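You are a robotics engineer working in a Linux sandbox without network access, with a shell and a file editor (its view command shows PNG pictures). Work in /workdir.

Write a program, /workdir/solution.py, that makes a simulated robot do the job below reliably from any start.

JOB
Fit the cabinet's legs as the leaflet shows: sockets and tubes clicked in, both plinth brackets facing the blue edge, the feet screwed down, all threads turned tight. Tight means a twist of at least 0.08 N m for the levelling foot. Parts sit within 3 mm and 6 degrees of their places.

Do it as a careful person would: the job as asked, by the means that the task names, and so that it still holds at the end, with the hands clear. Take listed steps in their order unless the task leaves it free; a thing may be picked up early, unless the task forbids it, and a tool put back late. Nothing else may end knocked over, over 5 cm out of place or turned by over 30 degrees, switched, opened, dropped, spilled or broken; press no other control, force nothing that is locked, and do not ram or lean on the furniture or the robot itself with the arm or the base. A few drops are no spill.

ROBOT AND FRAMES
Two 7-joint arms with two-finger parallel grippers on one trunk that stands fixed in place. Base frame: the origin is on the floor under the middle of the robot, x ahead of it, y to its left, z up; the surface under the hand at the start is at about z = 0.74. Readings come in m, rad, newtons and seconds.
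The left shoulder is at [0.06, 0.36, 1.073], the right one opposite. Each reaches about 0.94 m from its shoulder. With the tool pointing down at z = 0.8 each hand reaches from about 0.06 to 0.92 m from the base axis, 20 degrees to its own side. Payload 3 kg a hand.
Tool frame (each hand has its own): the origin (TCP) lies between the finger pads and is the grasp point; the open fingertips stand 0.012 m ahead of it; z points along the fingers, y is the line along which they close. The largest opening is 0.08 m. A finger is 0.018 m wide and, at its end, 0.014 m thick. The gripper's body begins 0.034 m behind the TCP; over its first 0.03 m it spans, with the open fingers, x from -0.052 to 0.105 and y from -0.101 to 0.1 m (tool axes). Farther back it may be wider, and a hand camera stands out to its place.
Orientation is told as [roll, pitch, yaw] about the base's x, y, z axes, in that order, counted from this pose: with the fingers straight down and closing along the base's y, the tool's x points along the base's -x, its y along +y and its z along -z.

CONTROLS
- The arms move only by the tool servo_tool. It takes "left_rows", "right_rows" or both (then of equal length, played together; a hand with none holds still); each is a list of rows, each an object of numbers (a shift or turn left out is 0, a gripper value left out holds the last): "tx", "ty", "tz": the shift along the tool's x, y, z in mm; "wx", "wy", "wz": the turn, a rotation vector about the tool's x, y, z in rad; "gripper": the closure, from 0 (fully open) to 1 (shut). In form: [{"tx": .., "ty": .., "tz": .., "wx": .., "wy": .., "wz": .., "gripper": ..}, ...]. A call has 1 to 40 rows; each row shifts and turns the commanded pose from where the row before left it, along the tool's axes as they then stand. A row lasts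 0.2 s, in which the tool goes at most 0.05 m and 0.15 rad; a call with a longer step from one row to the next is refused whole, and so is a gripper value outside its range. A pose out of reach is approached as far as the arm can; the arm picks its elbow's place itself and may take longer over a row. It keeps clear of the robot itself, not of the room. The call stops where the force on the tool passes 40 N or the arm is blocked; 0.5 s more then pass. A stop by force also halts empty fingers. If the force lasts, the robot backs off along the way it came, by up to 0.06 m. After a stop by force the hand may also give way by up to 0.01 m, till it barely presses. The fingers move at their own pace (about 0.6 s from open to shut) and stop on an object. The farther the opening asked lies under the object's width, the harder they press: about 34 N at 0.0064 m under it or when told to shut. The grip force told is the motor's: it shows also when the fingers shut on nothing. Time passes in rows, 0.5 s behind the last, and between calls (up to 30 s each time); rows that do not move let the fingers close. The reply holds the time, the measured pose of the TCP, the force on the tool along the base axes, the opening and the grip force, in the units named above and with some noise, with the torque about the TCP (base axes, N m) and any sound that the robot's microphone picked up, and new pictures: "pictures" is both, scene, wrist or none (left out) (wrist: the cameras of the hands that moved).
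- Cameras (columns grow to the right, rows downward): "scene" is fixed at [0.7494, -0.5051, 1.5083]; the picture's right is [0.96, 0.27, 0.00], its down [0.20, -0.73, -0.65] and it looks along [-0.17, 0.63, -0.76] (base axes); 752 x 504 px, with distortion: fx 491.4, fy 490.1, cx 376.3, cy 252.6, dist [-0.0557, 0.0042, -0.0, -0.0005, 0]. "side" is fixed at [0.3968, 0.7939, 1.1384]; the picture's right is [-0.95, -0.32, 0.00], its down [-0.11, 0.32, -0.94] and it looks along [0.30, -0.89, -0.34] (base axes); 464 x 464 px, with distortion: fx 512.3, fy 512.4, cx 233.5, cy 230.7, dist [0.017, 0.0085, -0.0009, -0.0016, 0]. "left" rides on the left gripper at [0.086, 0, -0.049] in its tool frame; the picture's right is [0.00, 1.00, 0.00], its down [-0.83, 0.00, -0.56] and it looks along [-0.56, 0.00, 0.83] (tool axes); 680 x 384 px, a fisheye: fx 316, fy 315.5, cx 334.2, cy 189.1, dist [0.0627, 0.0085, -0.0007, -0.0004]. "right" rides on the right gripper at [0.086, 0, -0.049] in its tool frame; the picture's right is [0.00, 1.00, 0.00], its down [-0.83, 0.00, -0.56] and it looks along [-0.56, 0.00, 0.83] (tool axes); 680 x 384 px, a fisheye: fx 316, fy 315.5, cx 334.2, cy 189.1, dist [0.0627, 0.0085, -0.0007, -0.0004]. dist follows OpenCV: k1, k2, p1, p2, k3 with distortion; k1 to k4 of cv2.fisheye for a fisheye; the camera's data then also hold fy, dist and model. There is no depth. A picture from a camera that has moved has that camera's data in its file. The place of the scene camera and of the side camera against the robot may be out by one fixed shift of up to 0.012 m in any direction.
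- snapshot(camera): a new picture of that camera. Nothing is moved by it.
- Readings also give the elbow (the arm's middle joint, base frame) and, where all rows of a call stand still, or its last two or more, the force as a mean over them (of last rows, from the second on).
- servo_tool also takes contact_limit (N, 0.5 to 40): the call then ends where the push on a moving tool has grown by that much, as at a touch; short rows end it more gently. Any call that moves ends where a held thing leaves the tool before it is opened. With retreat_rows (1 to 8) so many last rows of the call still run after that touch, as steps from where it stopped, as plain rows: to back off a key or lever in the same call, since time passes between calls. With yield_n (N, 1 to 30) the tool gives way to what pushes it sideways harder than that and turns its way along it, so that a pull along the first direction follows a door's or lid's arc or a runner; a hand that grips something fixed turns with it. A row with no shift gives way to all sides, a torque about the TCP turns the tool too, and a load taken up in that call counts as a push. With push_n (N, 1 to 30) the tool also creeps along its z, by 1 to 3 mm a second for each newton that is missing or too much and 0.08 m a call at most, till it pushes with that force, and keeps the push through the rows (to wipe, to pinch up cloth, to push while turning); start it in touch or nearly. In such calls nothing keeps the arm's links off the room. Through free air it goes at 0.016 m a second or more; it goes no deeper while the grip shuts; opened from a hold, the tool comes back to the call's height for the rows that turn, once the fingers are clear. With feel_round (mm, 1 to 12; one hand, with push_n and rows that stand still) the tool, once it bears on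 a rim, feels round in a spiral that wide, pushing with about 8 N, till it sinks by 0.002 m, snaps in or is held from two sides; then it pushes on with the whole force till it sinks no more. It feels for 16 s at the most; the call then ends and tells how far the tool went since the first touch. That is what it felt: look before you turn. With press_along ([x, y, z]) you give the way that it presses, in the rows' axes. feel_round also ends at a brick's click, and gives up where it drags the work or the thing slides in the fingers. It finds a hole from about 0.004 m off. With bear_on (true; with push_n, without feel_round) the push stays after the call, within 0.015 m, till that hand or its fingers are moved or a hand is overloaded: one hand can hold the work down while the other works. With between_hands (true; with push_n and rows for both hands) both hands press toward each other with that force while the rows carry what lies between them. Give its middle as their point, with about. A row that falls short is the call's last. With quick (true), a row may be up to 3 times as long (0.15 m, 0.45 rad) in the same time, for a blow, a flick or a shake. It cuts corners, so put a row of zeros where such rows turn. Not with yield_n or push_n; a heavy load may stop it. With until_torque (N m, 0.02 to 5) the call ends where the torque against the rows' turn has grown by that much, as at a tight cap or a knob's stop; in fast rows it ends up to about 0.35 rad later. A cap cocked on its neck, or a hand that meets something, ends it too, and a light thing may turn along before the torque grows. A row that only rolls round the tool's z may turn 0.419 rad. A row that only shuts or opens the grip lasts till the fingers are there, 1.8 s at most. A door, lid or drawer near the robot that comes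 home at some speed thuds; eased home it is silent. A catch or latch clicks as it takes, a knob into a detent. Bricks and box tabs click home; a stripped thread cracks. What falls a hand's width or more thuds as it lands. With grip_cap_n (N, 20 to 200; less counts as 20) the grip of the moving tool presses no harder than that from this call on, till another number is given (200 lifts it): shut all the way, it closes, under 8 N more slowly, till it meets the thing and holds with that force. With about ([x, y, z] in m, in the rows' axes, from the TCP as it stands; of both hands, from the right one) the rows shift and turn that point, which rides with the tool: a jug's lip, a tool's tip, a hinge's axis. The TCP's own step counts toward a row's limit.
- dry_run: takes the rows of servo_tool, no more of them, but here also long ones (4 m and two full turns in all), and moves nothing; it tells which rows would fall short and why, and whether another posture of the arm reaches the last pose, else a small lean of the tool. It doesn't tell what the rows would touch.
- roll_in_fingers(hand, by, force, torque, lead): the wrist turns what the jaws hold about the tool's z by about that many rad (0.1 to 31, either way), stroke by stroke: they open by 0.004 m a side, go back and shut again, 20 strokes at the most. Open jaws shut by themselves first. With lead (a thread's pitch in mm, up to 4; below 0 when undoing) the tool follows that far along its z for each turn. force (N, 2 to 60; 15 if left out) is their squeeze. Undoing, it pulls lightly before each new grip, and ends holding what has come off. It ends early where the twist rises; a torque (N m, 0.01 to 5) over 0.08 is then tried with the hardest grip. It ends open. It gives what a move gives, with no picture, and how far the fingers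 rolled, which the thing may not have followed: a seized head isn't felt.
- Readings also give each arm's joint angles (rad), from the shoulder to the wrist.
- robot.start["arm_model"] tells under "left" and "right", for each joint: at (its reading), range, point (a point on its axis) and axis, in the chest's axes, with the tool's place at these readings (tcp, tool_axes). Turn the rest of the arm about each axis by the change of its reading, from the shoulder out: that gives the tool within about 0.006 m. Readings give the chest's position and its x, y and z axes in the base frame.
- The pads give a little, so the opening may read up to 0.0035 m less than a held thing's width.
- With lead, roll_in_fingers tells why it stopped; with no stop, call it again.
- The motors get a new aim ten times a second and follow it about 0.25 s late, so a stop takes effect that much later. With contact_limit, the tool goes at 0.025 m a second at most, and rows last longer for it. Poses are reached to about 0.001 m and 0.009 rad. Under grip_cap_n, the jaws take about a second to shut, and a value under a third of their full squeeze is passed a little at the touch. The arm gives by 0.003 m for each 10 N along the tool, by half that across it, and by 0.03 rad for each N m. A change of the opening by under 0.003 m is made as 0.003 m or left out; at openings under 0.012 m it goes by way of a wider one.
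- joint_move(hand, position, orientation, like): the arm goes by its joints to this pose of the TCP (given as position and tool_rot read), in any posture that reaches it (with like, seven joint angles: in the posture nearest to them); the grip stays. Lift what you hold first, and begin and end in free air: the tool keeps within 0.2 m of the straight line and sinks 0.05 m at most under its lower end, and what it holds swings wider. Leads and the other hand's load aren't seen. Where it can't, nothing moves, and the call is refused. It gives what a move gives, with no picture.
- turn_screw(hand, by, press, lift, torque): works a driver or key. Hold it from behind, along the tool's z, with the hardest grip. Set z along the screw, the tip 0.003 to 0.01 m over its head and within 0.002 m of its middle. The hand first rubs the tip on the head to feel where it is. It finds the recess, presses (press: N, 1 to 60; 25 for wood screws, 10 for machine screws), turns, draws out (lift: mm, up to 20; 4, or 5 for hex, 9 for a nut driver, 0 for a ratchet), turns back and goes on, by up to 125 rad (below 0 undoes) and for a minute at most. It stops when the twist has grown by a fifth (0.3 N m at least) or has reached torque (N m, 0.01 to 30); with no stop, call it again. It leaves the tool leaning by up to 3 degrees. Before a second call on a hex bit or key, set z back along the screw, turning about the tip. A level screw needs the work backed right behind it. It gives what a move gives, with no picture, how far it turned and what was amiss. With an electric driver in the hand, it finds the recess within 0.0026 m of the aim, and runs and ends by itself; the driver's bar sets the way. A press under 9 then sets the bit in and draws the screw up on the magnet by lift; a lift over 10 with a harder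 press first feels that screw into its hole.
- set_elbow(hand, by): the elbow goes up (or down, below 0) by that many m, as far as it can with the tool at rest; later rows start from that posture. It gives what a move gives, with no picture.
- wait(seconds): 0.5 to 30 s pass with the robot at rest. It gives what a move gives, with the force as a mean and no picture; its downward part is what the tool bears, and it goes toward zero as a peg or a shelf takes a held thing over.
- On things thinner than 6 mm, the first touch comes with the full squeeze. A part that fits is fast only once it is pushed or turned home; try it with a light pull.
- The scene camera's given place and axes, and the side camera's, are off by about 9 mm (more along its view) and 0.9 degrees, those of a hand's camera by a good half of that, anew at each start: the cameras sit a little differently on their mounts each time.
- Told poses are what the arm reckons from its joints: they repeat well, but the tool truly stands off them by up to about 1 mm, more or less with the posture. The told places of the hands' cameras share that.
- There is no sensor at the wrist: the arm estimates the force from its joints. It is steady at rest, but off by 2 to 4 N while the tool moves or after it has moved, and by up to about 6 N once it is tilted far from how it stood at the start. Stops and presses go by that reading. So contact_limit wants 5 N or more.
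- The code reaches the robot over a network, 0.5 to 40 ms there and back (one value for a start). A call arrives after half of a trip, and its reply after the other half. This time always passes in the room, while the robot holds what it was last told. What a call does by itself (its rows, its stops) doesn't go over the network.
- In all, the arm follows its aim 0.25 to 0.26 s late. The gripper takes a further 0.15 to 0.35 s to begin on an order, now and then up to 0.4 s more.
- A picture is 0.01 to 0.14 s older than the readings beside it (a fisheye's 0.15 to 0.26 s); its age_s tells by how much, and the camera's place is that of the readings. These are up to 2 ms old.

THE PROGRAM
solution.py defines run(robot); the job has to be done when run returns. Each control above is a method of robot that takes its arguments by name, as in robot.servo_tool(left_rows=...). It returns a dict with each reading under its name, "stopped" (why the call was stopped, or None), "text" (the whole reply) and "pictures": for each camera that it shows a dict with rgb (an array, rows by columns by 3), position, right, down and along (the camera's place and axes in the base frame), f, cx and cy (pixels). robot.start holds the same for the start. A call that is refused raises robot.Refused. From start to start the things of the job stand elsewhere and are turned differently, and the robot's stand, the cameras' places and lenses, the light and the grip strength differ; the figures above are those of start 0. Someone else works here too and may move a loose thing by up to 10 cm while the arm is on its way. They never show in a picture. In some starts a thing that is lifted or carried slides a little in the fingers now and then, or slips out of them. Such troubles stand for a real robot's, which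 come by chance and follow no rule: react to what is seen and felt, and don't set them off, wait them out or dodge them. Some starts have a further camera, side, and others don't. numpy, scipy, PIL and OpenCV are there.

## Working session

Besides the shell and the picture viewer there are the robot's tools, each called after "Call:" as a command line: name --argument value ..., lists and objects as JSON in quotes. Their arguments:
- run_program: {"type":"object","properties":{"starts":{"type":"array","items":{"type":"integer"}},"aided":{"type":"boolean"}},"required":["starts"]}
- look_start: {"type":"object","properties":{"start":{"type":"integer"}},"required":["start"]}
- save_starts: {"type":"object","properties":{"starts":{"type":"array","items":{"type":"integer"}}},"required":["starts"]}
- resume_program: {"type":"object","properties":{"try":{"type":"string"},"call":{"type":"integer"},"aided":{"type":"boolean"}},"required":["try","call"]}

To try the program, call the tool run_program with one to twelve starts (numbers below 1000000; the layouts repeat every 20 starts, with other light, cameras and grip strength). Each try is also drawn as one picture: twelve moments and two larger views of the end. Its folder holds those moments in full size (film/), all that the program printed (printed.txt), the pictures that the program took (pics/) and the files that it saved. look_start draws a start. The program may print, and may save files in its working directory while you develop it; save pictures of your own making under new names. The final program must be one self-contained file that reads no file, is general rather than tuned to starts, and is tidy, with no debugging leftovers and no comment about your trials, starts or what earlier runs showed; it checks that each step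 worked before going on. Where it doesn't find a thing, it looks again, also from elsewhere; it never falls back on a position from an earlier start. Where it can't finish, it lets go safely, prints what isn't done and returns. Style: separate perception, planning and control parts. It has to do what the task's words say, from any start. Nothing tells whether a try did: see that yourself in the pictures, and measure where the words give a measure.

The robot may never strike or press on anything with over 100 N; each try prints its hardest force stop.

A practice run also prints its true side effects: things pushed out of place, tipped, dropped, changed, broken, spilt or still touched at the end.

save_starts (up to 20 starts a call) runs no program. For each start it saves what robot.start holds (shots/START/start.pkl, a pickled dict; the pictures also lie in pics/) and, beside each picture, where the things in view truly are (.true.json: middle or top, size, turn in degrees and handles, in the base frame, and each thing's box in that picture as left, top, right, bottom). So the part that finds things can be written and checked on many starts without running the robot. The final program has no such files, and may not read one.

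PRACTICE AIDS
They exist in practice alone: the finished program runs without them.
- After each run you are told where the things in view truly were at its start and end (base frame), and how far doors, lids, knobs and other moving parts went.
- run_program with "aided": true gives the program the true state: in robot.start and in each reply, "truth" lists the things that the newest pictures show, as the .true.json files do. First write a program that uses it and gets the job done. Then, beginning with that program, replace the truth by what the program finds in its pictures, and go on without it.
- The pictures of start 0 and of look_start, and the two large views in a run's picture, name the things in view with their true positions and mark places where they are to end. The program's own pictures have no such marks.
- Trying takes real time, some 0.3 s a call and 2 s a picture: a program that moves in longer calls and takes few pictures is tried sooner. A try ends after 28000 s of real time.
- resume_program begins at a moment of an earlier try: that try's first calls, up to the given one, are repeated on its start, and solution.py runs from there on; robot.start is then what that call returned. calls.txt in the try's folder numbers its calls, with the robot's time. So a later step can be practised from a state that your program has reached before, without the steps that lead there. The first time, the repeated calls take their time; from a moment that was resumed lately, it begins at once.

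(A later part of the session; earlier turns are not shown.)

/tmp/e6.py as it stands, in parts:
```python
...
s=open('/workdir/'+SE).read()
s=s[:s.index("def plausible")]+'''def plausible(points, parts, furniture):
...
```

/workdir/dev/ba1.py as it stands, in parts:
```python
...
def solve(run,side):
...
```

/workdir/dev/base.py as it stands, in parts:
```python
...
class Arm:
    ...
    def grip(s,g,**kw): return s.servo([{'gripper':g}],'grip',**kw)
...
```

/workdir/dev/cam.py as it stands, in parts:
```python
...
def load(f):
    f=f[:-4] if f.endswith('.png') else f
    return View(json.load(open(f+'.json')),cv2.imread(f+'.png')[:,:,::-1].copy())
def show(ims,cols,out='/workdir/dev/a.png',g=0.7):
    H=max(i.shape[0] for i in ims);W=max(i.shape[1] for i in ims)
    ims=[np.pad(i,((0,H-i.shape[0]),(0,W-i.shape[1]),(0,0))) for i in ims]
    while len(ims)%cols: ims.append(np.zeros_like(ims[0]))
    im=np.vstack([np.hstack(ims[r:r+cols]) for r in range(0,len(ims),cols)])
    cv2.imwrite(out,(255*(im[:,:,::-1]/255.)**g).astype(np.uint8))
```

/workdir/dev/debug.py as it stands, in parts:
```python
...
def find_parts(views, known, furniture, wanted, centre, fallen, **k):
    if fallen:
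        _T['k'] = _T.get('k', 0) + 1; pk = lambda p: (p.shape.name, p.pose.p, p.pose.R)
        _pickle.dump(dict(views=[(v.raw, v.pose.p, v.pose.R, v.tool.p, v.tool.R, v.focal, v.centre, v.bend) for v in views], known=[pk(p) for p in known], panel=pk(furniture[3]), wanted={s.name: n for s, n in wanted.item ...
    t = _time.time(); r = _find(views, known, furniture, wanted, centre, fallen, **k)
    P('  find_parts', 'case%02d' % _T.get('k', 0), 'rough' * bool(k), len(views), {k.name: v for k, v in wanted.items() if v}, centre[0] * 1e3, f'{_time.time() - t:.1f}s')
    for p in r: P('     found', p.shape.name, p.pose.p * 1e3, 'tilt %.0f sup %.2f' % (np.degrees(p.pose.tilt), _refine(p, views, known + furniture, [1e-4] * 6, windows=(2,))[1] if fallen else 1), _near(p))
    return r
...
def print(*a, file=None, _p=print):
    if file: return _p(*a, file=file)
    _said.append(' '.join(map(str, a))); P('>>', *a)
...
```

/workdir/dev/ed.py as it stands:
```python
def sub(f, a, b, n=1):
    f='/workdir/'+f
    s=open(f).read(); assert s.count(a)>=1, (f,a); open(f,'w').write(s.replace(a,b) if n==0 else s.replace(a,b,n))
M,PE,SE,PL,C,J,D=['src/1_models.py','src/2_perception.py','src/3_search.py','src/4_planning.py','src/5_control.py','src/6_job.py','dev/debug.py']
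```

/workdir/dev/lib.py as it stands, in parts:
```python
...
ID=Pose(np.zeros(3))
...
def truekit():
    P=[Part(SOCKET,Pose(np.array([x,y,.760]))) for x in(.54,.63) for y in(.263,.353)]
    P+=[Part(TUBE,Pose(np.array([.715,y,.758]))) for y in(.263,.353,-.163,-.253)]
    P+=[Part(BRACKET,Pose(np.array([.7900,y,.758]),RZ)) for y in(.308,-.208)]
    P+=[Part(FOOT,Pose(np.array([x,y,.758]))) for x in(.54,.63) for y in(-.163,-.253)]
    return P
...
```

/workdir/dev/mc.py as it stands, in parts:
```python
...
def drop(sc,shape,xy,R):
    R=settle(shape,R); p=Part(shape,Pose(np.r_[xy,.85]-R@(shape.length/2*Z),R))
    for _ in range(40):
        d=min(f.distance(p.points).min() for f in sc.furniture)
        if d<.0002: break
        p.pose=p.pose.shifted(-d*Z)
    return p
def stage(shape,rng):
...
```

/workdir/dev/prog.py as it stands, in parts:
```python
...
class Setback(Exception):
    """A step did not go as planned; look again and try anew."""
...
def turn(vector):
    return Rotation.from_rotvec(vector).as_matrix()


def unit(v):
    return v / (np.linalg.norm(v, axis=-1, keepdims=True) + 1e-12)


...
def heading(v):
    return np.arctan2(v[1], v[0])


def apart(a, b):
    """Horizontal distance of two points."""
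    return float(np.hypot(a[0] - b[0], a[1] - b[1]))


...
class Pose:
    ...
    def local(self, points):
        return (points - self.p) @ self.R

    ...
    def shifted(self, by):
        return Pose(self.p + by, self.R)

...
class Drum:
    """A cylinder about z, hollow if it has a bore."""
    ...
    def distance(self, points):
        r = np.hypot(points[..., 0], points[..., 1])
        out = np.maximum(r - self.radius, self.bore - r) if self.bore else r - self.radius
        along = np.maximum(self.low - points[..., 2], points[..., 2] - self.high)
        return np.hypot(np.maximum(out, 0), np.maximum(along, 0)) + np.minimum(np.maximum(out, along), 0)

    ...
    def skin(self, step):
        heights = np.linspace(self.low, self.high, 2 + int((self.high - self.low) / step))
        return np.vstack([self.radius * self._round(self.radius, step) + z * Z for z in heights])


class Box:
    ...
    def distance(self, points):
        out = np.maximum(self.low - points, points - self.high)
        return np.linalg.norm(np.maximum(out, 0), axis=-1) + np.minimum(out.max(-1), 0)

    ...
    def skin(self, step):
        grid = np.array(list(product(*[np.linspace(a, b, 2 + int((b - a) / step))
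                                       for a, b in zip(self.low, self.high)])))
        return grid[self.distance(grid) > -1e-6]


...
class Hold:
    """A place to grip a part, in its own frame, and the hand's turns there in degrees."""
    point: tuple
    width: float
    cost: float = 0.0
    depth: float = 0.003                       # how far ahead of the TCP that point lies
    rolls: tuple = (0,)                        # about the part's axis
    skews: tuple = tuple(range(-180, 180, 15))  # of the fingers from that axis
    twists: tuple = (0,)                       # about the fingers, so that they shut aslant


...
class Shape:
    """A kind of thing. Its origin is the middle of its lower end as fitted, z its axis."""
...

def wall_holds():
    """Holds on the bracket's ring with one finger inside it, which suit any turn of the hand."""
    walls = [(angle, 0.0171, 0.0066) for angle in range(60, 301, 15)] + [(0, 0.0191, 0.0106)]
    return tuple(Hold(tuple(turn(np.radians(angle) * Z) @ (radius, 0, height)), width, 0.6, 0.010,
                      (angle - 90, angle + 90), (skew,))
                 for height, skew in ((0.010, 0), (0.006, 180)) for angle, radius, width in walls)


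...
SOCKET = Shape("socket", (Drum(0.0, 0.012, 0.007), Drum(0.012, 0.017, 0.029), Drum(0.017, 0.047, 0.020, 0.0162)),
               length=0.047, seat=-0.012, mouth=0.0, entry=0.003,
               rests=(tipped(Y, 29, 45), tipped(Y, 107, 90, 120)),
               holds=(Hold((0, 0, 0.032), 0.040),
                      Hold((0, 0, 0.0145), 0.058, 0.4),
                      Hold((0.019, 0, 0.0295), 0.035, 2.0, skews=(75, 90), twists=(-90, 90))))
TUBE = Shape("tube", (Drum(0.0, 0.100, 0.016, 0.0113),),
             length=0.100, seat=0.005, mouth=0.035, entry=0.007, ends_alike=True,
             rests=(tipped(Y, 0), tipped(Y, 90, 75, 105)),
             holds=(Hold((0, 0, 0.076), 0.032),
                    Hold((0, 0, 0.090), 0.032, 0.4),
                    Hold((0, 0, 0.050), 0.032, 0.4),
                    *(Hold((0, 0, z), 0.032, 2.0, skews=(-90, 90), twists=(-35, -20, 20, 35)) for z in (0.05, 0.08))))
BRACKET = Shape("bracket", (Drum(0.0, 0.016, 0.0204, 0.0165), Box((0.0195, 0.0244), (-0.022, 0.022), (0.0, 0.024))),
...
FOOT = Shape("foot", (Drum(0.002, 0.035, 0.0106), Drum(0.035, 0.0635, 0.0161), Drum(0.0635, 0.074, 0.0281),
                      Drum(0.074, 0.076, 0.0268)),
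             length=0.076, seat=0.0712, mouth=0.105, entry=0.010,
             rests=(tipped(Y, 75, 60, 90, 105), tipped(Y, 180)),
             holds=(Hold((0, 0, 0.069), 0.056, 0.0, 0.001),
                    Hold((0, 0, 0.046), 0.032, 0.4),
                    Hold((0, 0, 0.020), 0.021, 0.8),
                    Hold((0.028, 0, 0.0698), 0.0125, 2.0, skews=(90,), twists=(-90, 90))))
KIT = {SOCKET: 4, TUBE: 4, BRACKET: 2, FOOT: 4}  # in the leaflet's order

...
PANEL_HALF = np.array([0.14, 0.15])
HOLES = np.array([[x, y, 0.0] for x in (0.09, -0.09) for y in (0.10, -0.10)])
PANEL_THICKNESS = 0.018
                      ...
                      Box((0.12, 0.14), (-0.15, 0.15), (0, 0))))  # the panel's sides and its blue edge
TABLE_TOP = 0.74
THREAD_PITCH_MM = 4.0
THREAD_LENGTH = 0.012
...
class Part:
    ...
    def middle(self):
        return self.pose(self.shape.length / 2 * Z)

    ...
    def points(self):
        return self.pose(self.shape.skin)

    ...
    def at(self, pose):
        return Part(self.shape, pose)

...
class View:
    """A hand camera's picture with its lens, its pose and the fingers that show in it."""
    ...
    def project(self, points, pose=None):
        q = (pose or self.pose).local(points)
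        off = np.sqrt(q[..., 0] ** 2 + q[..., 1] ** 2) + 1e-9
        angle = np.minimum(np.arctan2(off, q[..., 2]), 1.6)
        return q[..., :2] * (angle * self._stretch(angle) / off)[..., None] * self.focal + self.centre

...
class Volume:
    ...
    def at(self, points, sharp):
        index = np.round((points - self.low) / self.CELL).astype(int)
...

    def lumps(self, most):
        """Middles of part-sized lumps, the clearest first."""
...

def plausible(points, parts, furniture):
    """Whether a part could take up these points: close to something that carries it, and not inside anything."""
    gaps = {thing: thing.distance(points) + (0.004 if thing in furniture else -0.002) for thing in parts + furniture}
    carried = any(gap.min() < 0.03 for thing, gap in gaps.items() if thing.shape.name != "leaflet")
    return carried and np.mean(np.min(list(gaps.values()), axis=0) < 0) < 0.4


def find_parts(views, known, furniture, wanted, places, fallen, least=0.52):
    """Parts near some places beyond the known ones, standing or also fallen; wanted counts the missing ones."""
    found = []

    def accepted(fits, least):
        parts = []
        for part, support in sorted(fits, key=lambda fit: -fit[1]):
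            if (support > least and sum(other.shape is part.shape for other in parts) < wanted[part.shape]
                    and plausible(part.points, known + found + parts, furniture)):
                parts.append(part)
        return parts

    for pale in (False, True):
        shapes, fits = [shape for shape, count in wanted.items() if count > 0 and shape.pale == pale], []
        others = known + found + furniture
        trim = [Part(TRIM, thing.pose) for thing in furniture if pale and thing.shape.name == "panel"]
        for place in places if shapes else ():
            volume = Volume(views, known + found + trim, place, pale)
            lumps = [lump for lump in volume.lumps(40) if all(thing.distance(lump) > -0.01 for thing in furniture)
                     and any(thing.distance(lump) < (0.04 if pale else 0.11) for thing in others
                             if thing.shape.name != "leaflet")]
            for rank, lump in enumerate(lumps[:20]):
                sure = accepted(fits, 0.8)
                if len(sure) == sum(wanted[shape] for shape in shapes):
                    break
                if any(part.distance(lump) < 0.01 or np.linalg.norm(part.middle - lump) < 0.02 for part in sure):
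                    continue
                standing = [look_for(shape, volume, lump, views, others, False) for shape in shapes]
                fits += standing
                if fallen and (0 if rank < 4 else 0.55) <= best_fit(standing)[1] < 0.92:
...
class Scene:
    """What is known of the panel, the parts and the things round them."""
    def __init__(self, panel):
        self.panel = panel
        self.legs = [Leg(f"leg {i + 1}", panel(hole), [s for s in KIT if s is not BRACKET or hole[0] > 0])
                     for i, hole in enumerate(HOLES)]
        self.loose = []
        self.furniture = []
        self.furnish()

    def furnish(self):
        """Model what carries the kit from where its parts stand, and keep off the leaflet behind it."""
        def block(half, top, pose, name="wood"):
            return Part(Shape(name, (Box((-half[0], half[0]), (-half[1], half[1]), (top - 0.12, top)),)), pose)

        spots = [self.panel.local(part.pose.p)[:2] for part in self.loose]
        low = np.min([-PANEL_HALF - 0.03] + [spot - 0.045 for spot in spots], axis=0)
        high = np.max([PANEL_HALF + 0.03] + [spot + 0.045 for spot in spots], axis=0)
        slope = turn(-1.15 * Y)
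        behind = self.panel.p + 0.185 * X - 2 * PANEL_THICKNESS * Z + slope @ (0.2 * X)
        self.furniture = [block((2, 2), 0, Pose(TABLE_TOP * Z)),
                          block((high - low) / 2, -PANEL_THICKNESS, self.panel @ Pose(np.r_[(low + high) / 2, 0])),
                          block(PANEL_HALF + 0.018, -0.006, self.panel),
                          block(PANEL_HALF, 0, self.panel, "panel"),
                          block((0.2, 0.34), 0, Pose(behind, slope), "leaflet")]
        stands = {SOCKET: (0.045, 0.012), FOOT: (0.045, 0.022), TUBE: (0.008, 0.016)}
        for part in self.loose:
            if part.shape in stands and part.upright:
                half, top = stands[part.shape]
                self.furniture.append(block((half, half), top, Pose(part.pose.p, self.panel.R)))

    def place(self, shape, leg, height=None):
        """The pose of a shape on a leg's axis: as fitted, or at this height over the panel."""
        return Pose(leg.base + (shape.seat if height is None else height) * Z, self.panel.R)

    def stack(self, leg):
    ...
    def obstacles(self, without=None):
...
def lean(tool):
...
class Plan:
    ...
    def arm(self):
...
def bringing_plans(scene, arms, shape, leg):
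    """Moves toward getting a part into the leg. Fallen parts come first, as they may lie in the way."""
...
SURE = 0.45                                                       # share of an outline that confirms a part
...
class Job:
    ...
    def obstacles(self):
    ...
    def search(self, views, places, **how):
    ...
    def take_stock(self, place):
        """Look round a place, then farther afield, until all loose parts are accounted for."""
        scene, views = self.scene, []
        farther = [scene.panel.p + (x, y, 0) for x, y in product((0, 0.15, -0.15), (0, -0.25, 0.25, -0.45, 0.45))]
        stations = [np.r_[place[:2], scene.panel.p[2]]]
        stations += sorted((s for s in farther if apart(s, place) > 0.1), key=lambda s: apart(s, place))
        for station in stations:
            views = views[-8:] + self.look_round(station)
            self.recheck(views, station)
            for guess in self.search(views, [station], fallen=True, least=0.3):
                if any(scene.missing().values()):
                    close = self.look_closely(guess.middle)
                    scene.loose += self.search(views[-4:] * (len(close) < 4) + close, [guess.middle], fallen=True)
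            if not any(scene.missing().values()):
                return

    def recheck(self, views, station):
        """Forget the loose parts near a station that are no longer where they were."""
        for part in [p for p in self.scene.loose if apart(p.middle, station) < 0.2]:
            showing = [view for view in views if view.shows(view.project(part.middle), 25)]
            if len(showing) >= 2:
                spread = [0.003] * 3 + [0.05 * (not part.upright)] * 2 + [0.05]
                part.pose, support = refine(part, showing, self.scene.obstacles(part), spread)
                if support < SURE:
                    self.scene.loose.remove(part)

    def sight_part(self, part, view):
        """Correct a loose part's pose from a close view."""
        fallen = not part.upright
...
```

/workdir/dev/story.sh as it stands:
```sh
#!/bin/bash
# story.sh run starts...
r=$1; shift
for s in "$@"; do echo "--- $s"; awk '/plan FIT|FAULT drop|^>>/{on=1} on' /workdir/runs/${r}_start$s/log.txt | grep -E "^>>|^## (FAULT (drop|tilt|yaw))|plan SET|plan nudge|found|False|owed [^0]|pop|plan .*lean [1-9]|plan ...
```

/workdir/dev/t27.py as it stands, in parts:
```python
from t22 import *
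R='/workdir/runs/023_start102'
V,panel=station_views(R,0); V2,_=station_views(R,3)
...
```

```bash
cd /workdir; W=150 dev/story.sh 024 26 106 107 108 | grep -v "entered bracket n=3.*yaw -\?[0-3]\.[0-9] "
```

```text
--- 26
## FAULT drop socket 5
>> socket on leg 4: the part slipped out of the fingers
     found socket [675.3 288.2 760. ] tilt 28 sup 0.92 true-fit [-0.3  0.6  1.1] tilt 28 yaw -96.0
     found socket [675.7 288.9 760.2] tilt 27 sup 0.86 true-fit [-0.5  0.1  0.8] tilt 28 yaw -96.0
  plan SET take a socket 4.4s left [716.2 262.5 807.4] tilt 0 lean 0 skew 0 w 32 -> [596.   49.1 775.5] tilt 0 lean 0
## FAULT drop tube 4
>> socket on leg 4: the part slipped out of the fingers
     found tube [711.5 229.  772.8] tilt 78 sup 0.68 true-fit [-1.   0.7  0.1] tilt 79 yaw -98.0
     found tube [650.  306.1 792.5] tilt 101 sup 0.60 true-fit [-0.6  0.2  0.1] tilt 79 yaw -98.0
     found socket [686.6 320.5 758. ] tilt 0 sup 0.59 true-fit [-1.6  0.5  0.5] tilt 4 yaw -139.0
     found socket [685.2 320.9 757.8] tilt 0 sup 0.76 true-fit [-0.2  0.1  0.7] tilt 4 yaw -139.0
  plan SET take a socket 8.2s left [716.5 353.2 807.2] tilt 0 lean 0 skew 0 w 32 -> [596.   49.1 775.5] tilt 0 lean 0
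     found tube [595.9  48.4 775.2] tilt 0 sup 0.90 true-fit [-0.9  0.6  0.8] tilt 0 yaw -91.0
     found tube [595.7  48.2 775.1] tilt 0 sup 0.91 true-fit [-0.7  0.8  0.9] tilt 0 yaw -91.0
  plan SET take a tube 2.2s left [680.8 267.4 782.6] tilt 78 lean 18 skew 60 w 32 -> [565.8 289.1 771.7] tilt 0 lean 60
>> tube on leg 4: the tube is not where it was
     found tube [678.8 312.5 773.6] tilt 91 sup 0.74 true-fit [-1.3  0.9  1. ] tilt 90 yaw 8.0
     found tube [678.7 312.9 773.5] tilt 91 sup 0.60 true-fit [-1.6  0.5  1. ] tilt 90 yaw 8.0
>> tube on leg 2: no way to take a tube
     found tube [696.6 214.8 769.9] tilt 89 sup 0.82 true-fit [-3.5 -0.2  2.9] tilt 90 yaw 8.0
     found tube [678.3 312.9 775. ] tilt 91 sup 0.64 true-fit [-0.9  0.5  0.2] tilt 90 yaw 8.0
>> tube on leg 2: no way to take a tube
     found tube [679.  312.7 774.2] tilt 91 sup 0.78 true-fit [-1.4  0.8  0.4] tilt 90 yaw 8.0
     found tube [694.  214.1 772.2] tilt 89 sup 0.64 true-fit [-1.4  0.5  1.1] tilt 90 yaw 8.0
>> tube on leg 2: no way to take a tube
== fit tube leg 2 False owed 1 calls 338 t 766.1
     found tube [678.9 312.5 773.4] tilt 91 sup 0.75 true-fit [-1.2  0.9  1.3] tilt 90 yaw 8.0
     found tube [693.7 214.2 772.9] tilt 90 sup 0.64 true-fit [-1.2  0.3  0.8] tilt 90 yaw 8.0
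>> tube on leg 2: no way to take a tube
     found tube [693.6 214.  772.3] tilt 89 sup 0.75 true-fit [-1.2  0.6  1. ] tilt 90 yaw 8.0
     found tube [693.7 214.2 772.4] tilt 90 sup 0.66 true-fit [-1.4  0.4  1.3] tilt 90 yaw 8.0
>> tube on leg 2: no way to take a tube
     found tube [693.6 214.1 772.7] tilt 89 sup 0.78 true-fit [-1.1  0.5  0.5] tilt 90 yaw 8.0
     found tube [693.9 214.1 772.2] tilt 89 sup 0.67 true-fit [-1.4  0.4  1.2] tilt 90 yaw 8.0
>> tube on leg 2: no way to take a tube
== fit tube leg 2 False owed 1 calls 398 t 893.9
     found tube [694.  213.9 772.2] tilt 89 sup 0.74 true-fit [-1.6  0.7  1.1] tilt 90 yaw 8.0
     found tube [679.  313.  773.3] tilt 90 sup 0.66 true-fit [-1.3  0.5  1. ] tilt 90 yaw 8.0
## FAULT yaw -23
     entered bracket n=3 sup=0.88 over seat [-0.7 -0.3  1.3] yaw -23.8 true-fit [-2.1  0.9 -0.8] tilt 0 yaw -113.0
  plan nudge 3.3s left gap 0.08 lean 30 y.along -0.26
  plan nudge 3.8s right gap 0.08 lean 55 y.along 0.00
     entered bracket n=3 sup=0.89 over seat [1.  0.4 0.9] yaw 7.6 true-fit [-2.9  0.3 -0.3] tilt 0 yaw -82.0
  plan nudge 1.3s right gap 0.0 lean 45 y.along 0.13
## FAULT drop foot 6
>> foot on leg 1: the part slipped out of the fingers
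     found foot [ 570.  -107.9  766.1] tilt 37 sup 0.83 true-fit [-0.6 -0.  -0.4] tilt 37 yaw -76.0
     found foot [ 570.1 -107.6  766.6] tilt 37 sup 0.70 true-fit [-0.6 -0.3 -0.8] tilt 37 yaw -76.0
  plan FIT take a foot 4.6s right [ 563.6 -129.7  796.8] tilt 37 lean 22 skew 15 w 56 
>> Not done: tube on leg 2, bracket on leg 2, foot on leg 2
--- 106
## FAULT drop socket 3
>> socket on leg 3: the part slipped out of the fingers
     found socket [547.7 249.3 770.8] tilt 0 sup 0.89 true-fit [-0.7 -1.3  0.7] tilt 0 yaw -90.0
     found socket [547.8 249.5 771.1] tilt 0 sup 0.84 true-fit [-0.8 -1.5  0.4] tilt 0 yaw -90.0
## FAULT drop tube 4
>> tube on leg 4: the part slipped out of the fingers
     found tube [738.  195.9 774.4] tilt 0 sup 0.90 true-fit [-1.  -0.9  1.6] tilt 0 yaw -91.0
     found tube [737.9 196.1 774.3] tilt 0 sup 0.79 true-fit [-0.9 -1.1  1.7] tilt 0 yaw -91.0
## FAULT yaw -22
     entered bracket n=3 sup=0.80 over seat [-0.6 -0.3  0.3] yaw -22.5 true-fit [-2.3 -0.1  1.4] tilt 0 yaw -112.0
  plan nudge 3.4s left gap 0.08 lean 30 y.along -0.26
## FAULT drop bracket 5
>> bracket on leg 2: the part slipped out of the fingers
     found bracket [752.1 286.  756.6] tilt 0 sup 0.86 true-fit [-3.1 -1.   1.4] tilt 0 yaw -82.0
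     found bracket [752.3 286.1 756.8] tilt 0 sup 0.87 true-fit [-3.3 -1.1  1.2] tilt 0 yaw -82.0
  plan FIT take a bracket 2.2s left [752.3 286.1 768.8] tilt 0 lean 15 skew 15 w 41 
## FAULT yaw 19
     entered bracket n=3 sup=0.82 over seat [-1.1 -0.3  0.5] yaw 18.4 true-fit [-3.2 -1.4  1.2] tilt 0 yaw -72.0
  plan nudge 2.9s right gap 0.0 lean 30 y.along 0.26
     entered bracket n=3 sup=0.80 over seat [ 0.5 -0.6  0.1] yaw 6.8 true-fit [-3.8 -1.   1.7] tilt 0 yaw -83.0
  plan nudge 3.3s right gap 0.0 lean 45 y.along -0.12
## FAULT drop foot 2
>> foot on leg 2: the part slipped out of the fingers
     found foot [ 630.1 -251.9  756.4] tilt 0 sup 0.99 true-fit [-1.1 -1.1  1.6] tilt 0 yaw -107.0
     found foot [ 630.2 -251.9  756.8] tilt 0 sup 0.93 true-fit [-1.2 -1.1  1.2] tilt 0 yaw -107.0
>> All four legs are fitted.
--- 107
## FAULT drop tube 3
>> tube on leg 3: the part slipped out of the fingers
     found tube [ 612.3 -105.7  790.5] tilt 98 sup 0.69 true-fit [ 1.2 -0.5  1.2] tilt 82 yaw -119.0
     found tube [ 612.  -105.5  790. ] tilt 98 sup 0.75 true-fit [ 1.5 -0.6  2. ] tilt 82 yaw -119.0
>> tube on leg 2: no way to take a tube
     found tube [ 613.2 -105.2  790.5] tilt 98 sup 0.73 true-fit [ 1.4 -0.5  1.3] tilt 82 yaw -121.0
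     found tube [ 612.9 -105.6  790.6] tilt 98 sup 0.71 true-fit [ 1.7 -0.2  1.7] tilt 82 yaw -121.0
>> tube on leg 2: no way to take a tube
     found tube [ 612.8 -105.3  789.7] tilt 97 sup 0.72 true-fit [ 1.7 -0.2  1.7] tilt 82 yaw -121.0
     found tube [ 613.  -105.4  790.2] tilt 98 sup 0.72 true-fit [ 1.6 -0.3  1.9] tilt 82 yaw -121.0
>> tube on leg 2: no way to take a tube
== fit tube leg 2 False owed 1 calls 221 t 520.0
     found tube [ 612.9 -105.4  789.6] tilt 98 sup 0.72 true-fit [ 1.7 -0.2  2. ] tilt 82 yaw -121.0
     found tube [ 612.9 -105.3  789.7] tilt 98 sup 0.71 true-fit [ 1.6 -0.4  2. ] tilt 82 yaw -121.0
>> tube on leg 2: no way to take a tube
     found tube [ 613.1 -105.4  790.2] tilt 98 sup 0.74 true-fit [ 1.5 -0.3  1.7] tilt 82 yaw -121.0
     found tube [ 612.9 -105.4  790.2] tilt 98 sup 0.74 true-fit [ 1.6 -0.3  1.7] tilt 82 yaw -121.0
>> tube on leg 2: no way to take a tube
     found tube [ 612.9 -105.5  789.9] tilt 98 sup 0.77 true-fit [ 1.6 -0.3  1.9] tilt 82 yaw -121.0
     found tube [ 612.9 -105.3  789.6] tilt 98 sup 0.75 true-fit [ 1.6 -0.3  2.3] tilt 82 yaw -121.0
>> tube on leg 2: no way to take a tube
== fit tube leg 2 False owed 1 calls 281 t 644.1
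     found tube [ 612.9 -105.5  790.6] tilt 98 sup 0.74 true-fit [ 1.7 -0.3  1.3] tilt 82 yaw -121.0
     found tube [ 709.9 -126.   776.1] tilt 82 sup 0.74 true-fit [ 1.5 -0.3  1.9] tilt 82 yaw -121.0
## FAULT drop bracket 2
>> bracket on leg 1: the part slipped out of the fingers
     found bracket [ 790.2 -209.4  756.6] tilt 0 sup 0.92 true-fit [-1.2  0.4  1.4] tilt 0 yaw -91.0
     found bracket [ 790.1 -208.9  756.5] tilt 0 sup 0.86 true-fit [-1.1 -0.1  1.5] tilt 0 yaw -91.0
>> Not done: tube on leg 2, bracket on leg 2, foot on leg 2
--- 108
## FAULT drop socket 4
>> socket on leg 3: the part slipped out of the fingers
     found socket [570.3 212.3 762. ] tilt 5 sup 0.88 true-fit [ 0.7 -0.3  0.6] tilt 5 yaw -91.0
     found socket [570.3 212.9 762.7] tilt 4 sup 0.80 true-fit [ 0.8 -0.6 -0.1] tilt 5 yaw -91.0
  plan FIT take a socket 5.4s right [570.2 214.6 786.1] tilt 4 lean 4 skew 0 w 40 
## FAULT drop tube 5
>> tube on leg 4: the part slipped out of the fingers
     found tube [763.2 232.2 772.9] tilt 90 sup 0.67 true-fit [ 1.  -0.9  1.3] tilt 90 yaw 13.0
     found tube [740.7 329.9 772.4] tilt 90 sup 0.62 true-fit [ 0.8 -1.2  1.7] tilt 90 yaw 13.0
  plan SET take a tube 6.7s left [752.2 281.2 772.3] tilt 90 lean 0 skew 90 w 41 -> [564.5 280.1 786.7] tilt 90 lean 0
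>> tube on leg 4: the fingers met something on their way to the tube
  plan SET take a tube 3.3s left [752.  281.  773.4] tilt 91 lean 1 skew 90 w 53 -> [564.5 280.1 786.7] tilt 90 lean 0
     found tube [591.2 366.3 787.1] tilt 90 sup 0.79 true-fit [0.9 0.3 0.9] tilt 90 yaw 144.0
     found tube [306.1 363.1 804.2] tilt 109 sup 0.72 true-fit [279.6   4.2   0.5] tilt 90 yaw 144.0
  plan FIT take a tube 3.8s left [283.4 321.8 787.5] tilt 71 lean 41 skew 30 w 32 
>> tube on leg 4: the tube is not where it was
  plan FIT take a tube 0.1s left [283.4 321.8 787.5] tilt 71 lean 41 skew 30 w 32 
>> tube on leg 4: the tube is not where it was
  plan FIT take a tube 0.2s left [283.4 321.8 787.5] tilt 71 lean 41 skew 30 w 32 
>> tube on leg 4: the tube is not where it was
  plan FIT take a tube 0.1s left [283.4 321.8 787.5] tilt 71 lean 41 skew 30 w 32 
>> tube on leg 4: the tube is not where it was
  plan FIT take a tube 0.1s left [283.4 321.8 787.5] tilt 71 lean 46 skew 30 w 32 
>> tube on leg 4: the tube is not where it was
  plan FIT take a tube 0.2s left [283.4 321.8 787.5] tilt 71 lean 46 skew 30 w 32 
>> tube on leg 4: the tube is not where it was
  plan FIT take a tube 0.1s left [283.4 321.8 787.5] tilt 71 lean 46 skew 30 w 32 
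>> tube on leg 4: the tube is not where it was
  plan FIT take a tube 0.5s left [283.4 321.8 787.5] tilt 71 lean 46 skew 30 w 32 
>> tube on leg 4: the tube is not where it was
  plan FIT take a tube 0.1s left [283.4 321.8 787.5] tilt 71 lean 46 skew 30 w 32 
>> tube on leg 4: the tube is not where it was
  plan FIT take a tube 0.2s left [283.4 321.8 787.5] tilt 71 lean 41 skew 30 w 32 
>> tube on leg 4: the tube is not where it was
  plan FIT take a tube 0.2s left [283.4 321.8 787.5] tilt 71 lean 46 skew 30 w 32 
>> tube on leg 4: the tube is not where it was
     found tube [534.2 285.7 785.8] tilt 90 sup 0.82 true-fit [-0.2 -0.4  2.1] tilt 90 yaw 144.0
     found tube [533.  285.7 788.2] tilt 91 sup 0.67 true-fit [ 1.1 -0.5  0.5] tilt 90 yaw 144.0
  plan SET take a tube 8.1s right [561.9 326.5 787.5] tilt 89 lean 29 skew 60 w 32 -> [564.5 330.1 770.7] tilt 0 lean 60
     found tube [562.3 329.2 771.7] tilt 0 sup 0.79 true-fit [ 0.7 -0.2  0.3] tilt 0 yaw -169.0
     found tube [562.2 329.3 771.3] tilt 0 sup 0.72 true-fit [ 0.8 -0.3  0.7] tilt 0 yaw -169.0
>> tube on leg 2: the part slipped out of the fingers
     found tube [787.6 334.1 772.5] tilt 90 sup 0.83 true-fit [ 1.2 -0.6  1.4] tilt 90 yaw 95.0
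     found tube [788.  334.5 772.3] tilt 88 sup 0.62 true-fit [ 0.8 -0.9  0.3] tilt 90 yaw 95.0
  plan SET take a tube 8.0s left [738.2 329.9 773.7] tilt 88 lean 13 skew 75 w 32 -> [564.5 281.8 786.1] tilt 75 lean 0
>> tube on leg 2: the part slipped out of the fingers
     found tube [646.5 359.8 790.4] tilt 101 sup 0.74 true-fit [ 0.4 -1.   0.8] tilt 100 yaw 67.0
     found bracket [847.2 283.9 747.4] tilt 29 sup 0.95 true-fit [-0.   1.1  2.1] tilt 27 yaw -174.0
     found tube [646.4 360.  790.7] tilt 101 sup 0.73 true-fit [ 0.6 -1.2  0.5] tilt 100 yaw 67.0
     found bracket [846.  283.8 748.5] tilt 29 sup 0.92 true-fit [1.2 1.2 1. ] tilt 27 yaw -174.0
  plan SET take a tube 9.1s left [690.4 338.2 781.5] tilt 79 lean 4 skew 75 w 32 -> [564.5 281.8 786.1] tilt 75 lean 0
     found tube [566.1 383.5 784.9] tilt 88 sup 0.85 true-fit [ 0.8 -1.5  1.7] tilt 90 yaw -1.0
     found tube [565.4 383.2 787. ] tilt 90 sup 0.74 true-fit [ 1.1 -1.2  0.6] tilt 90 yaw -1.0
  plan FIT take a tube 4.4s left [564.9 333.2 787.4] tilt 90 lean 45 skew 45 w 32 
## FAULT yaw -16
     entered bracket n=3 sup=0.82 over seat [-0.3  0.6 -0.1] yaw -17.1 true-fit [-2.1  0.1  1.6] tilt 0 yaw -107.0
  plan nudge 3.4s left gap 0.08 lean 30 y.along -0.26
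     entered bracket n=3 sup=0.86 over seat [ 0.6 -0.   0.6] yaw -4.2 true-fit [-2.  -0.3  0.8] tilt 0 yaw -94.0
  plan nudge 1.4s left gap 0.08 lean 30 y.along -0.26
>> bracket on leg 2: no way to take a bracket
     found bracket [791.6 -88.5 876.3] tilt 89 sup 0.36 true-fit [-217.    26.6  -53.5] tilt 0 yaw -88.0
     found bracket [866.3 300.3 748.7] tilt 0 sup 0.39 true-fit [-13.3 -15.3  -0.7] tilt 27 yaw -174.0
     found bracket [847.1 284.1 747.6] tilt 28 sup 0.79 true-fit [0.3 1.  1.8] tilt 27 yaw -174.0
>> bracket on leg 2: no way to take a bracket
     found bracket [846.2 283.3 748.6] tilt 28 sup 0.91 true-fit [1.2 1.7 0.9] tilt 27 yaw -174.0
     found bracket [846.1 283.7 748.8] tilt 28 sup 0.94 true-fit [1.2 1.4 0.6] tilt 27 yaw -174.0
>> bracket on leg 2: no way to take a bracket
== fit bracket leg 2 False owed 0 calls 572 t 1257.0
     found bracket [845.9 283.2 748.7] tilt 29 sup 0.93 true-fit [1.2 1.9 0.9] tilt 27 yaw -174.0
     found bracket [846.  283.5 749. ] tilt 28 sup 0.91 true-fit [1.3 1.6 0.5] tilt 27 yaw -174.0
>> bracket on leg 2: no way to take a bracket
     found bracket [845.9 283.6 748.7] tilt 29 sup 0.92 true-fit [1.3 1.5 0.8] tilt 27 yaw -174.0
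     found bracket [845.9 283.3 749. ] tilt 28 sup 0.95 true-fit [1.5 1.7 0.4] tilt 27 yaw -174.0
>> bracket on leg 2: no way to take a bracket
     found bracket [846.5 283.1 748.4] tilt 28 sup 0.91 true-fit [0.9 1.9 1. ] tilt 27 yaw -174.0
     found bracket [846.3 283.6 748.6] tilt 28 sup 0.94 true-fit [1.  1.4 0.9] tilt 27 yaw -174.0
>> bracket on leg 2: no way to take a bracket
== fit bracket leg 2 False owed 0 calls 614 t 1335.9
     found bracket [846.3 283.1 748.8] tilt 29 sup 0.91 true-fit [0.9 1.8 0.7] tilt 27 yaw -174.0
     found bracket [846.4 283.5 748.8] tilt 28 sup 0.92 true-fit [1.  1.5 0.6] tilt 27 yaw -174.0
## FAULT drop foot 4
>> foot on leg 4: the part slipped out of the fingers
     found foot [ 583.8 -115.7  776. ] tilt 67 sup 0.80 true-fit [ 0.9 -0.5  2.2] tilt 68 yaw -86.0
     found foot [ 584.  -115.2  776.2] tilt 67 sup 0.76 true-fit [ 0.7 -0.8  1.8] tilt 68 yaw -86.0
  plan FIT take a foot 5.3s right [613.3 -96.2 791.2] tilt 67 lean 25 skew 45 w 56 
>> Not done: bracket on leg 2, foot on leg 2
```

```bash
cd /workdir/dev; cat >> lib.py <<'EOF'
SH={s.name:s for s in KIT}
def loadcase(f):
    c=pickle.load(open(f,'rb')); V=[]
    for raw,p,R,tp,tR,foc,cen,bend in c['views']:
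        V.append(View(dict(rgb=raw,position=p,right=R[:,0],down=R[:,1],along=R[:,2],f=foc[0],fy=foc[1],cx=cen[0],cy=cen[1],dist=bend),Pose(tp,tR),.08,ID))
    panel=Pose(*c['panel'][1:]); sc=Scene(panel); sc.loose=[p.at(p.pose.shifted(panel.p-[.665,.05,.776])) for p in truekit()]; sc.furnish()
    sc.loose=[]
    for n,p,R in c['known']:
        part=Part(SH[n],Pose(p,R)); leg=[l for l in sc.legs if np.linalg.norm(sc.place(part.shape,l).p-p)<.003]
        if leg: leg[0].fitted.append(part.shape)
        else: sc.loose.append(part)
    return V,sc,c
EOF
cat > t28.py <<'EOF'
from lib import *
ims=[]
for f,zs,ys in (('024_start106/case07.pkl',(.780,),(-.32,-.06)),('024_start106/case05.pkl',(.772,),(.16,.42))):
    V,sc,c=loadcase('/workdir/runs/'+f); off=sc.panel.p-[.665,.05,.776]; print(c['centre'],off)
    for v in V[:2]:
        xs=np.arange(.44,.86,.0006); yy=np.arange(ys[1],ys[0],-.0006)
        P=np.stack(np.broadcast_arrays(xs[None],yy[:,None],zs[0]),-1)+off
        im=cv2.remap(v.raw,v.project(P).astype(np.float32),None,cv2.INTER_CUBIC)
        for x in np.arange(.45,.86,.05): im[::4,int((x-.44)/.0006)]=(255,0,0); cv2.putText(im,'%d'%round(x*1e3),(int((x-.44)/.0006),12),0,.4,(255,0,0))
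        for y in np.arange(-.3,.41,.05):
            if ys[0]<y<ys[1]: im[int((ys[1]-y)/.0006),::4]=(255,0,0); cv2.putText(im,'%d'%round(y*1e3),(0,int((ys[1]-y)/.0006)),0,.4,(255,0,0))
        ims.append(im); print(v.pose.p)
show(ims,2,g=.9)
EOF
python3 t28.py
```

```text
[array([ 0.63, -0.25,  0.77])] [ 0.  0. -0.]
[ 0.6  -0.26  1.1 ]
[ 0.39 -0.28  1.01]
[array([0.7 , 0.24, 0.77])] [ 0.  0. -0.]
[0.67 0.24 1.09]
[0.47 0.26 1.  ]
```

View /workdir/dev/a.png

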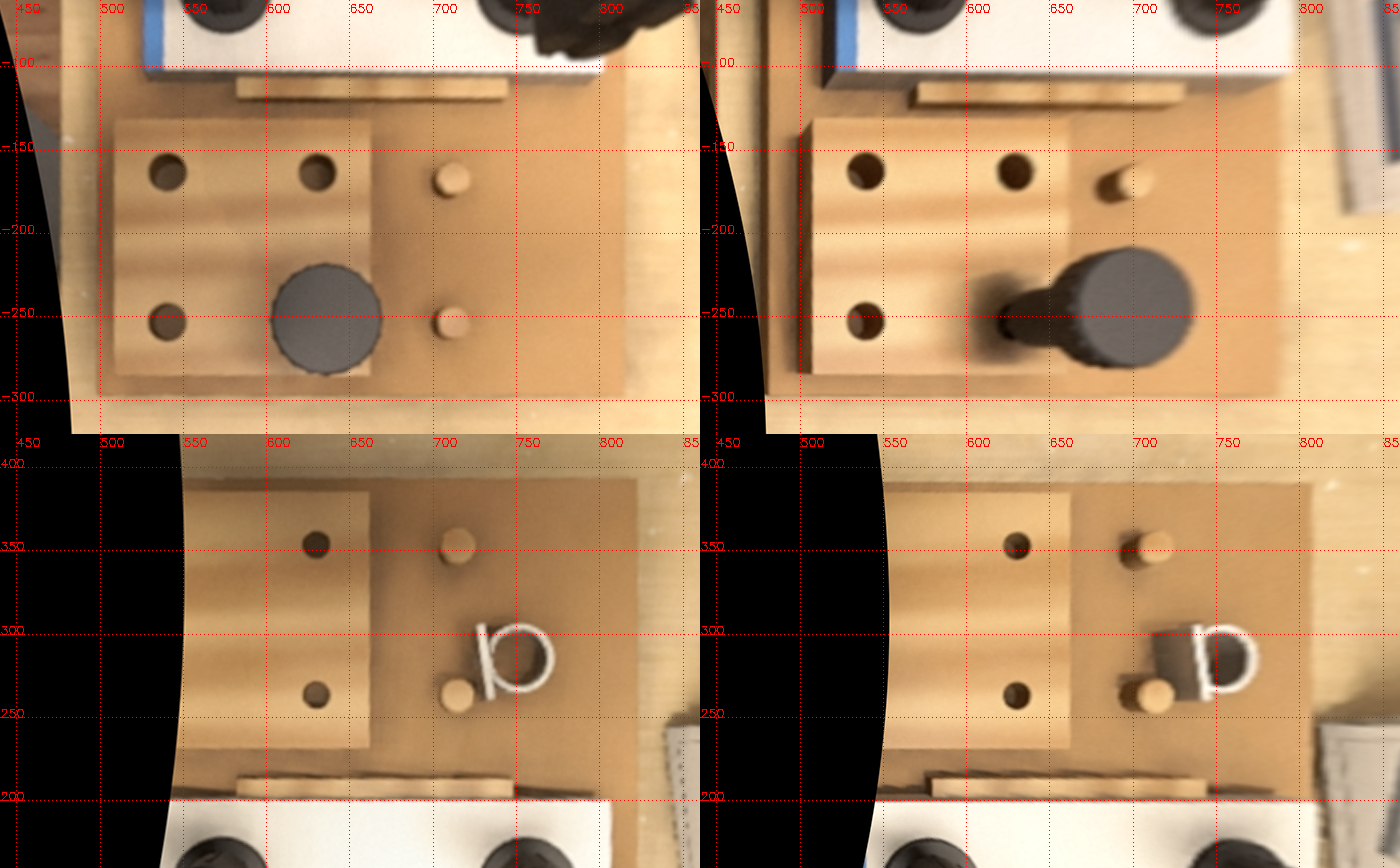

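```bash
cd /workdir; cat > /tmp/e7.py <<'EOF'
import sys; sys.path.insert(0,'/workdir/dev')
from ed import *
s=open('/workdir/'+PL).read()
a,b=s.index("    def furnish"),s.index("    def place(")
s=s[:a]+'''    def furnish(self):
        """Model what carries the kit from where its parts stand, and keep off the leaflet behind it."""
        def block(half, top, pose, name="wood"):
            return Part(Shape(name, (Box((-half[0], half[0]), (-half[1], half[1]), (top - 0.12, top)),)), pose)

        def under(points, border, top):
            low, high = (f(self.panel.local(np.array(points))[:, :2], axis=0) for f in (np.min, np.max))
            return block((high - low) / 2 + border, top, self.panel @ Pose(np.r_[(low + high) / 2, 0]))

        standing = {shape: [p.pose.p for p in self.loose if p.shape is shape and p.upright] for shape in KIT}
        slope = turn(-1.15 * Y)
        behind = self.panel.p + 0.185 * X - 2 * PANEL_THICKNESS * Z + slope @ (0.2 * X)
        self.board = under(sum(standing.values(), list(self.panel(1.4 * HOLES))), 0.04, -PANEL_THICKNESS)
        self.furniture = [block((2, 2), 0, Pose(TABLE_TOP * Z)), self.board,
                          block((0.2, 0.34), 0, Pose(behind, slope), "leaflet"),
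                          block(PANEL_HALF, 0, self.panel, "panel"),
                          *(block(half, -0.004, self.panel) for half in CLEATS_HALF),
                          *(under(standing[shape], 0.032, top) for shape, top in STAND_TOPS.items() if standing[shape]),
                          *(Part(PEG, Pose(point)) for point in standing[TUBE])]

'''+s[b:]
s=s.replace('''        self.furniture = []
        self.furnish()''','''        self.board, self.furniture = None, []
        self.furnish()''')
open('/workdir/'+PL,'w').write(s)
sub(M,'''TABLE_TOP = 0.74
''','''CLEATS_HALF = ((0.084, 0.163), (0.153, 0.09))  # of the pairs of strips that hem the panel in
STAND_TOPS = {SOCKET: -0.004, FOOT: 0.004}      # over the panel's top
PEG = Shape("wood", (Drum(-0.02, 0.015, 0.0105),))
TABLE_TOP = 0.74
''')
sub(M,'''    point: tuple
    width: float
    cost: float = 0.0
    depth: float = 0.003                       # how far ahead of the TCP that point lies
    rolls: tuple = (0,)                        # about the part's axis
    skews: tuple = tuple(range(-180, 180, 15))  # of the fingers from that axis
    twists: tuple = (0,)                       # about the fingers, so that they shut aslant
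''','''    point: tuple
    width: float
    cost: float = 0.0
    depth: float = 0.003                        # how far ahead of the TCP that point lies
    rolls: tuple = (0,)                         # about the part's axis
    skews: tuple = tuple(range(-180, 180, 15))  # of the fingers from that axis
    twists: tuple = (0,)                        # about the fingers, so that they shut aslant
''')
sub(M,'''def wall_holds():''','''def shallow_holds(width, *heights):
    """Holds with the very fingertips on a round part that lies in a groove."""
    return tuple(Hold((0, 0, z), width, 1.0, 0.009, skews=(-120, -105, -90, -75, -60, 60, 75, 90, 105, 120))
                 for z in heights)


def wall_holds():''')
sub(M,'''                      Hold((0.019, 0, 0.0295), 0.035, 2.0, skews=(75, 90), twists=(-90, 90))))''',
'''                      Hold((0.019, 0, 0.0295), 0.035, 2.0, skews=(75, 90), twists=(-90, 90)),
                      *shallow_holds(0.040, 0.036)))''')
sub(M,'''for z in (0.05, 0.08))))''','''for z in (0.05, 0.08)),
                    *shallow_holds(0.032, 0.06, 0.085)))''')
sub(M,'''skews=(90,), twists=(-90, 90))))
KIT''','''skews=(90,), twists=(-90, 90)),
                    *shallow_holds(0.032, 0.046)))
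KIT''')
# keep the search to the board's surroundings
sub(SE,"def find_parts(views, known, furniture, wanted, places, fallen, least=0.52):\n    \"\"\"Parts near some places beyond the known ones, standing or also fallen; wanted counts the missing ones.\"\"\"\n    found = []",
"def find_parts(views, known, furniture, wanted, places, fallen, least=0.52, within=0.4):\n    \"\"\"Parts near some places beyond the known ones, standing or also fallen; wanted counts the missing ones.\"\"\"\n    found = []")
sub(SE,'''            lumps = [lump for lump in volume.lumps(40) if all(thing.distance(lump) > -0.01 for thing in furniture)
                     and any(thing.distance(lump) < (0.04 if pale else 0.11) for thing in others
                             if thing.shape.name != "leaflet")]
''','''            lumps = [lump for lump in volume.lumps(40) if apart(lump, place) < within
                     and all(thing.distance(lump) > -0.01 for thing in furniture)
                     and carried(lump, others, 0.04 if pale else 0.11)]
''')
sub(SE,'''def plausible(points, parts, furniture):
    """Whether a part could take up these points: close to something that carries it, and not inside anything."""
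    gaps = {thing: thing.distance(points) + (0.004 if thing in furniture else -0.002) for thing in parts + furniture}
    carried = any(gap.min() < 0.03 for thing, gap in gaps.items() if thing.shape.name != "leaflet")
    return carried and np.mean(np.min(list(gaps.values()), axis=0) < 0) < 0.4
''','''def carried(points, things, gap):
    """Whether one of the things comes this close to the points."""
    return any(thing.distance(points).min() < gap for thing in things if thing.shape.name != "leaflet")


def plausible(points, parts, furniture):
    """Whether a part could take up these points: close to something that carries it, and not inside anything."""
    gaps = [thing.distance(points) + (0.004 if thing in furniture else -0.002) for thing in parts + furniture]
    return carried(points, parts + furniture, 0.025) and np.mean(np.min(gaps, axis=0) < 0) < 0.4
''')
sub(PL,"self.furniture = [block((2, 2), 0, Pose(TABLE_TOP * Z)), self.board,","self.furniture = [under(kit, 0.04, -PANEL_THICKNESS),\n                          block((0.6, 0.9), 0, Pose(np.r_[self.panel.p[:2] + (0.36, 0), TABLE_TOP])),")
sub(PL,"        self.board = under(sum(standing.values(), list(self.panel(1.4 * HOLES))), 0.04, -PANEL_THICKNESS)\n","        kit = sum(standing.values(), list(self.panel(1.35 * HOLES)))\n")
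sub(PL,"self.board, self.furniture = None, []","self.furniture = []")
sub(J,'''                    scene.loose += self.search(views[-4:] * (len(close) < 4) + close, [guess.middle], fallen=True)
''','''                    close += views[-4:] * (len(close) < 4)
                    scene.loose += self.search(close, [guess.middle], fallen=True, within=0.09)
''')
sub(J,'''        if support < SURE:
            raise Setback(f"the {part.shape.name} is not where it was")
''','''        if support < SURE:
            if len(part.tried) > 2 and part in self.scene.loose:
                self.scene.loose.remove(part)
            raise Setback(f"the {part.shape.name} is not where it was")
''')
sub(D,"'rough' * bool(k)","'rough' * ('least' in k)")
EOF
python3 /tmp/e7.py; cd dev; cat > mc2.py <<'EOF'
from mc import *
COM={'socket':(0,0,.022),'tube':(0,0,.05),'bracket':(.009,0,.0095),'foot':(0,0,.054)}
def sdf(obs,P): return np.min([o.distance(P) for o in obs],axis=0)
def fall(sc,shape,xy,R,rng):
    pts=np.vstack([s.skin(0.005) for s in shape.solids])-COM[shape.name]; rad=np.sqrt((pts**2).sum(1).mean())
    c=np.r_[xy,.95]; allo=[o for o in sc.obstacles()]
    for _ in range(30):
        d=sdf(allo,c+pts@R.T).min()
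        if d<.0003: break
        c=c-d*Z
    mu=rng.uniform(.05,.35); hist=[]
    for it in range(400):
        obs=[o for o in allo if o.distance(c)<.09]
        c0,R0=c,R; c=c-.0012*Z
        for k in range(12):
            r=pts@R.T; d=sdf(obs,c+r) if obs else np.ones(1)
            i=np.argsort(d)[:6]; i=i[d[i]<-1e-4]
            if not len(i): break
            P=c+r[i]; n=unit(np.stack([sdf(obs,P+1e-4*e)-sdf(obs,P-1e-4*e) for e in np.eye(3)],1))
            Jm=np.hstack([n,np.cross(r[i],n)/rad])
            from scipy.optimize import nnls
            A=np.linalg.cholesky(Jm@Jm.T+1e-3*np.eye(len(i))); lam=nnls(A.T,np.linalg.solve(A,-d[i]))[0]; v=Jm.T@lam
            c=c+v[:3]; R=turn(v[3:]/rad)@R
        hist.append(c[2])
        if c[2]<.72: return None
        if len(hist)>12 and hist[-12]-hist[-1]<11*.0012*mu*mu*.3: break
    return Part(shape,Pose(c-R@COM[shape.name],R))
def make(shape,seed):
    rng=np.random.default_rng(seed); sc,arms,leg,home=stage(shape,rng)
    while True:
        s=rng.random()*.14; xy=home.pose.p[:2]+s*unit(leg.base[:2]-home.pose.p[:2])+rng.normal(size=2)*.03
        if not(.5<xy[0]<.82 and -.29<xy[1]<.39): continue
        p=fall(sc,shape,xy,Rotation.random(random_state=rng.integers(1e9)).as_matrix(),rng)
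        if p and p.middle[2]<.815: return sc,arms,leg,p
def trial2(shape,seed):
    f=f'/tmp/mc_{shape.name}_{seed}.pkl'
    if os.path.exists(f):
        sc,arms,leg,_=stage(shape,np.random.default_rng(seed)); p=Part(shape,Pose(*pickle.load(open(f,'rb'))))
    else:
        sc,arms,leg,p=make(shape,seed); pickle.dump((p.pose.p,p.pose.R),open(f,'wb'))
    sc.loose.append(p); t=time.time()
    story=['%d@%d,%d,%d h%d'%(np.degrees(p.pose.tilt),*(p.middle*1e3),np.degrees(heading(p.pose.axis)))]; ok=False
    for k in range(6):
        pl=next(prog.bringing_plans(sc,arms,shape,leg),None)
        if not pl: story.append('NONE'); break
        q=pl.grip.part
        if pl.enters: story.append('FIT'); ok=True; break
        story.append('%s %s w%d %d>%d t%d'%('set' if q is p else 'CLEAR '+q.shape.name,pl.grip.arm.side[0],pl.grip.grasp.width*1e3,np.degrees(lean(pl.grip.tool)),np.degrees(lean(pl.goal@pl.grip.hold)),np.degrees(pl.goal.tilt)))
        q.pose=drop(sc,q.shape,q.at(pl.goal).middle[:2],pl.goal.R).pose
    return ok,k,f"{shape.name} {seed} {leg.name} {', '.join(story)} {time.time()-t:.0f}s"
if __name__=='__main__':
    for shape in KIT:
        if shape.name[0] not in sys.argv[1]: continue
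        R=[]
        for s in (range(int(sys.argv[2])) if len(sys.argv)==3 else map(int,sys.argv[2:])):
            R.append(r:=trial2(shape,s))
            if not r[0] or 'CLEAR' in r[2] or os.environ.get('V'): print(r[2],flush=True)
        print('==',shape.name,sum(r[0] for r in R),'of',len(R),'moves',np.bincount([r[1] for r in R if r[0]]),flush=True)
EOF
export OMP_NUM_THREADS=1; (timeout 570 python3 mc2.py ts 30 > /tmp/o1 2>&1 &  timeout 570 python3 mc2.py bf 30 > /tmp/o2 2>&1; wait); cat /tmp/o1 /tmp/o2
```

```text
socket 0 leg 3 5@673,283,782 h1, CLEAR tube l w32 0>0 t0, FIT 3s
socket 5 leg 4 132@675,267,788 h58, CLEAR tube l w32 0>0 t0, set l w58 12>0 t119, set l w40 46>14 t45, FIT 4s
== socket 30 of 30 moves [ 9 15  5  1]
tube 3 leg 4 98@691,-128,781 h-17, CLEAR foot l w56 29>29 t59, set l w32 6>14 t89, set l w32 29>59 t0, FIT 7s
tube 16 leg 2 89@733,228,774 h-3, NONE 1s
tube 29 leg 4 90@720,-134,773 h-166, CLEAR foot l w56 29>29 t59, set r w32 15>15 t105, set l w32 30>59 t0, FIT 7s
== tube 29 of 30 moves [ 2 25  0  2]
bracket 8 leg 2 87@672,-93,796 h50, NONE 0s
bracket 9 leg 1 168@706,-165,765 h-9, CLEAR foot l w56 29>29 t59, CLEAR foot l w56 29>29 t59, NONE 8s
bracket 21 leg 2 89@690,-86,800 h-139, NONE 0s
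bracket 28 leg 2 148@719,-127,772 h90, CLEAR foot l w56 29>29 t59, NONE 9s
== bracket 26 of 30 moves [10  8  5  3]
foot 3 leg 4 62@595,-117,785 h6, NONE 0s
foot 14 leg 1 74@558,17,796 h-56, NONE 1s
foot 16 leg 2 77@586,-99,793 h-27, NONE 0s
== foot 27 of 30 moves [11 16]
```

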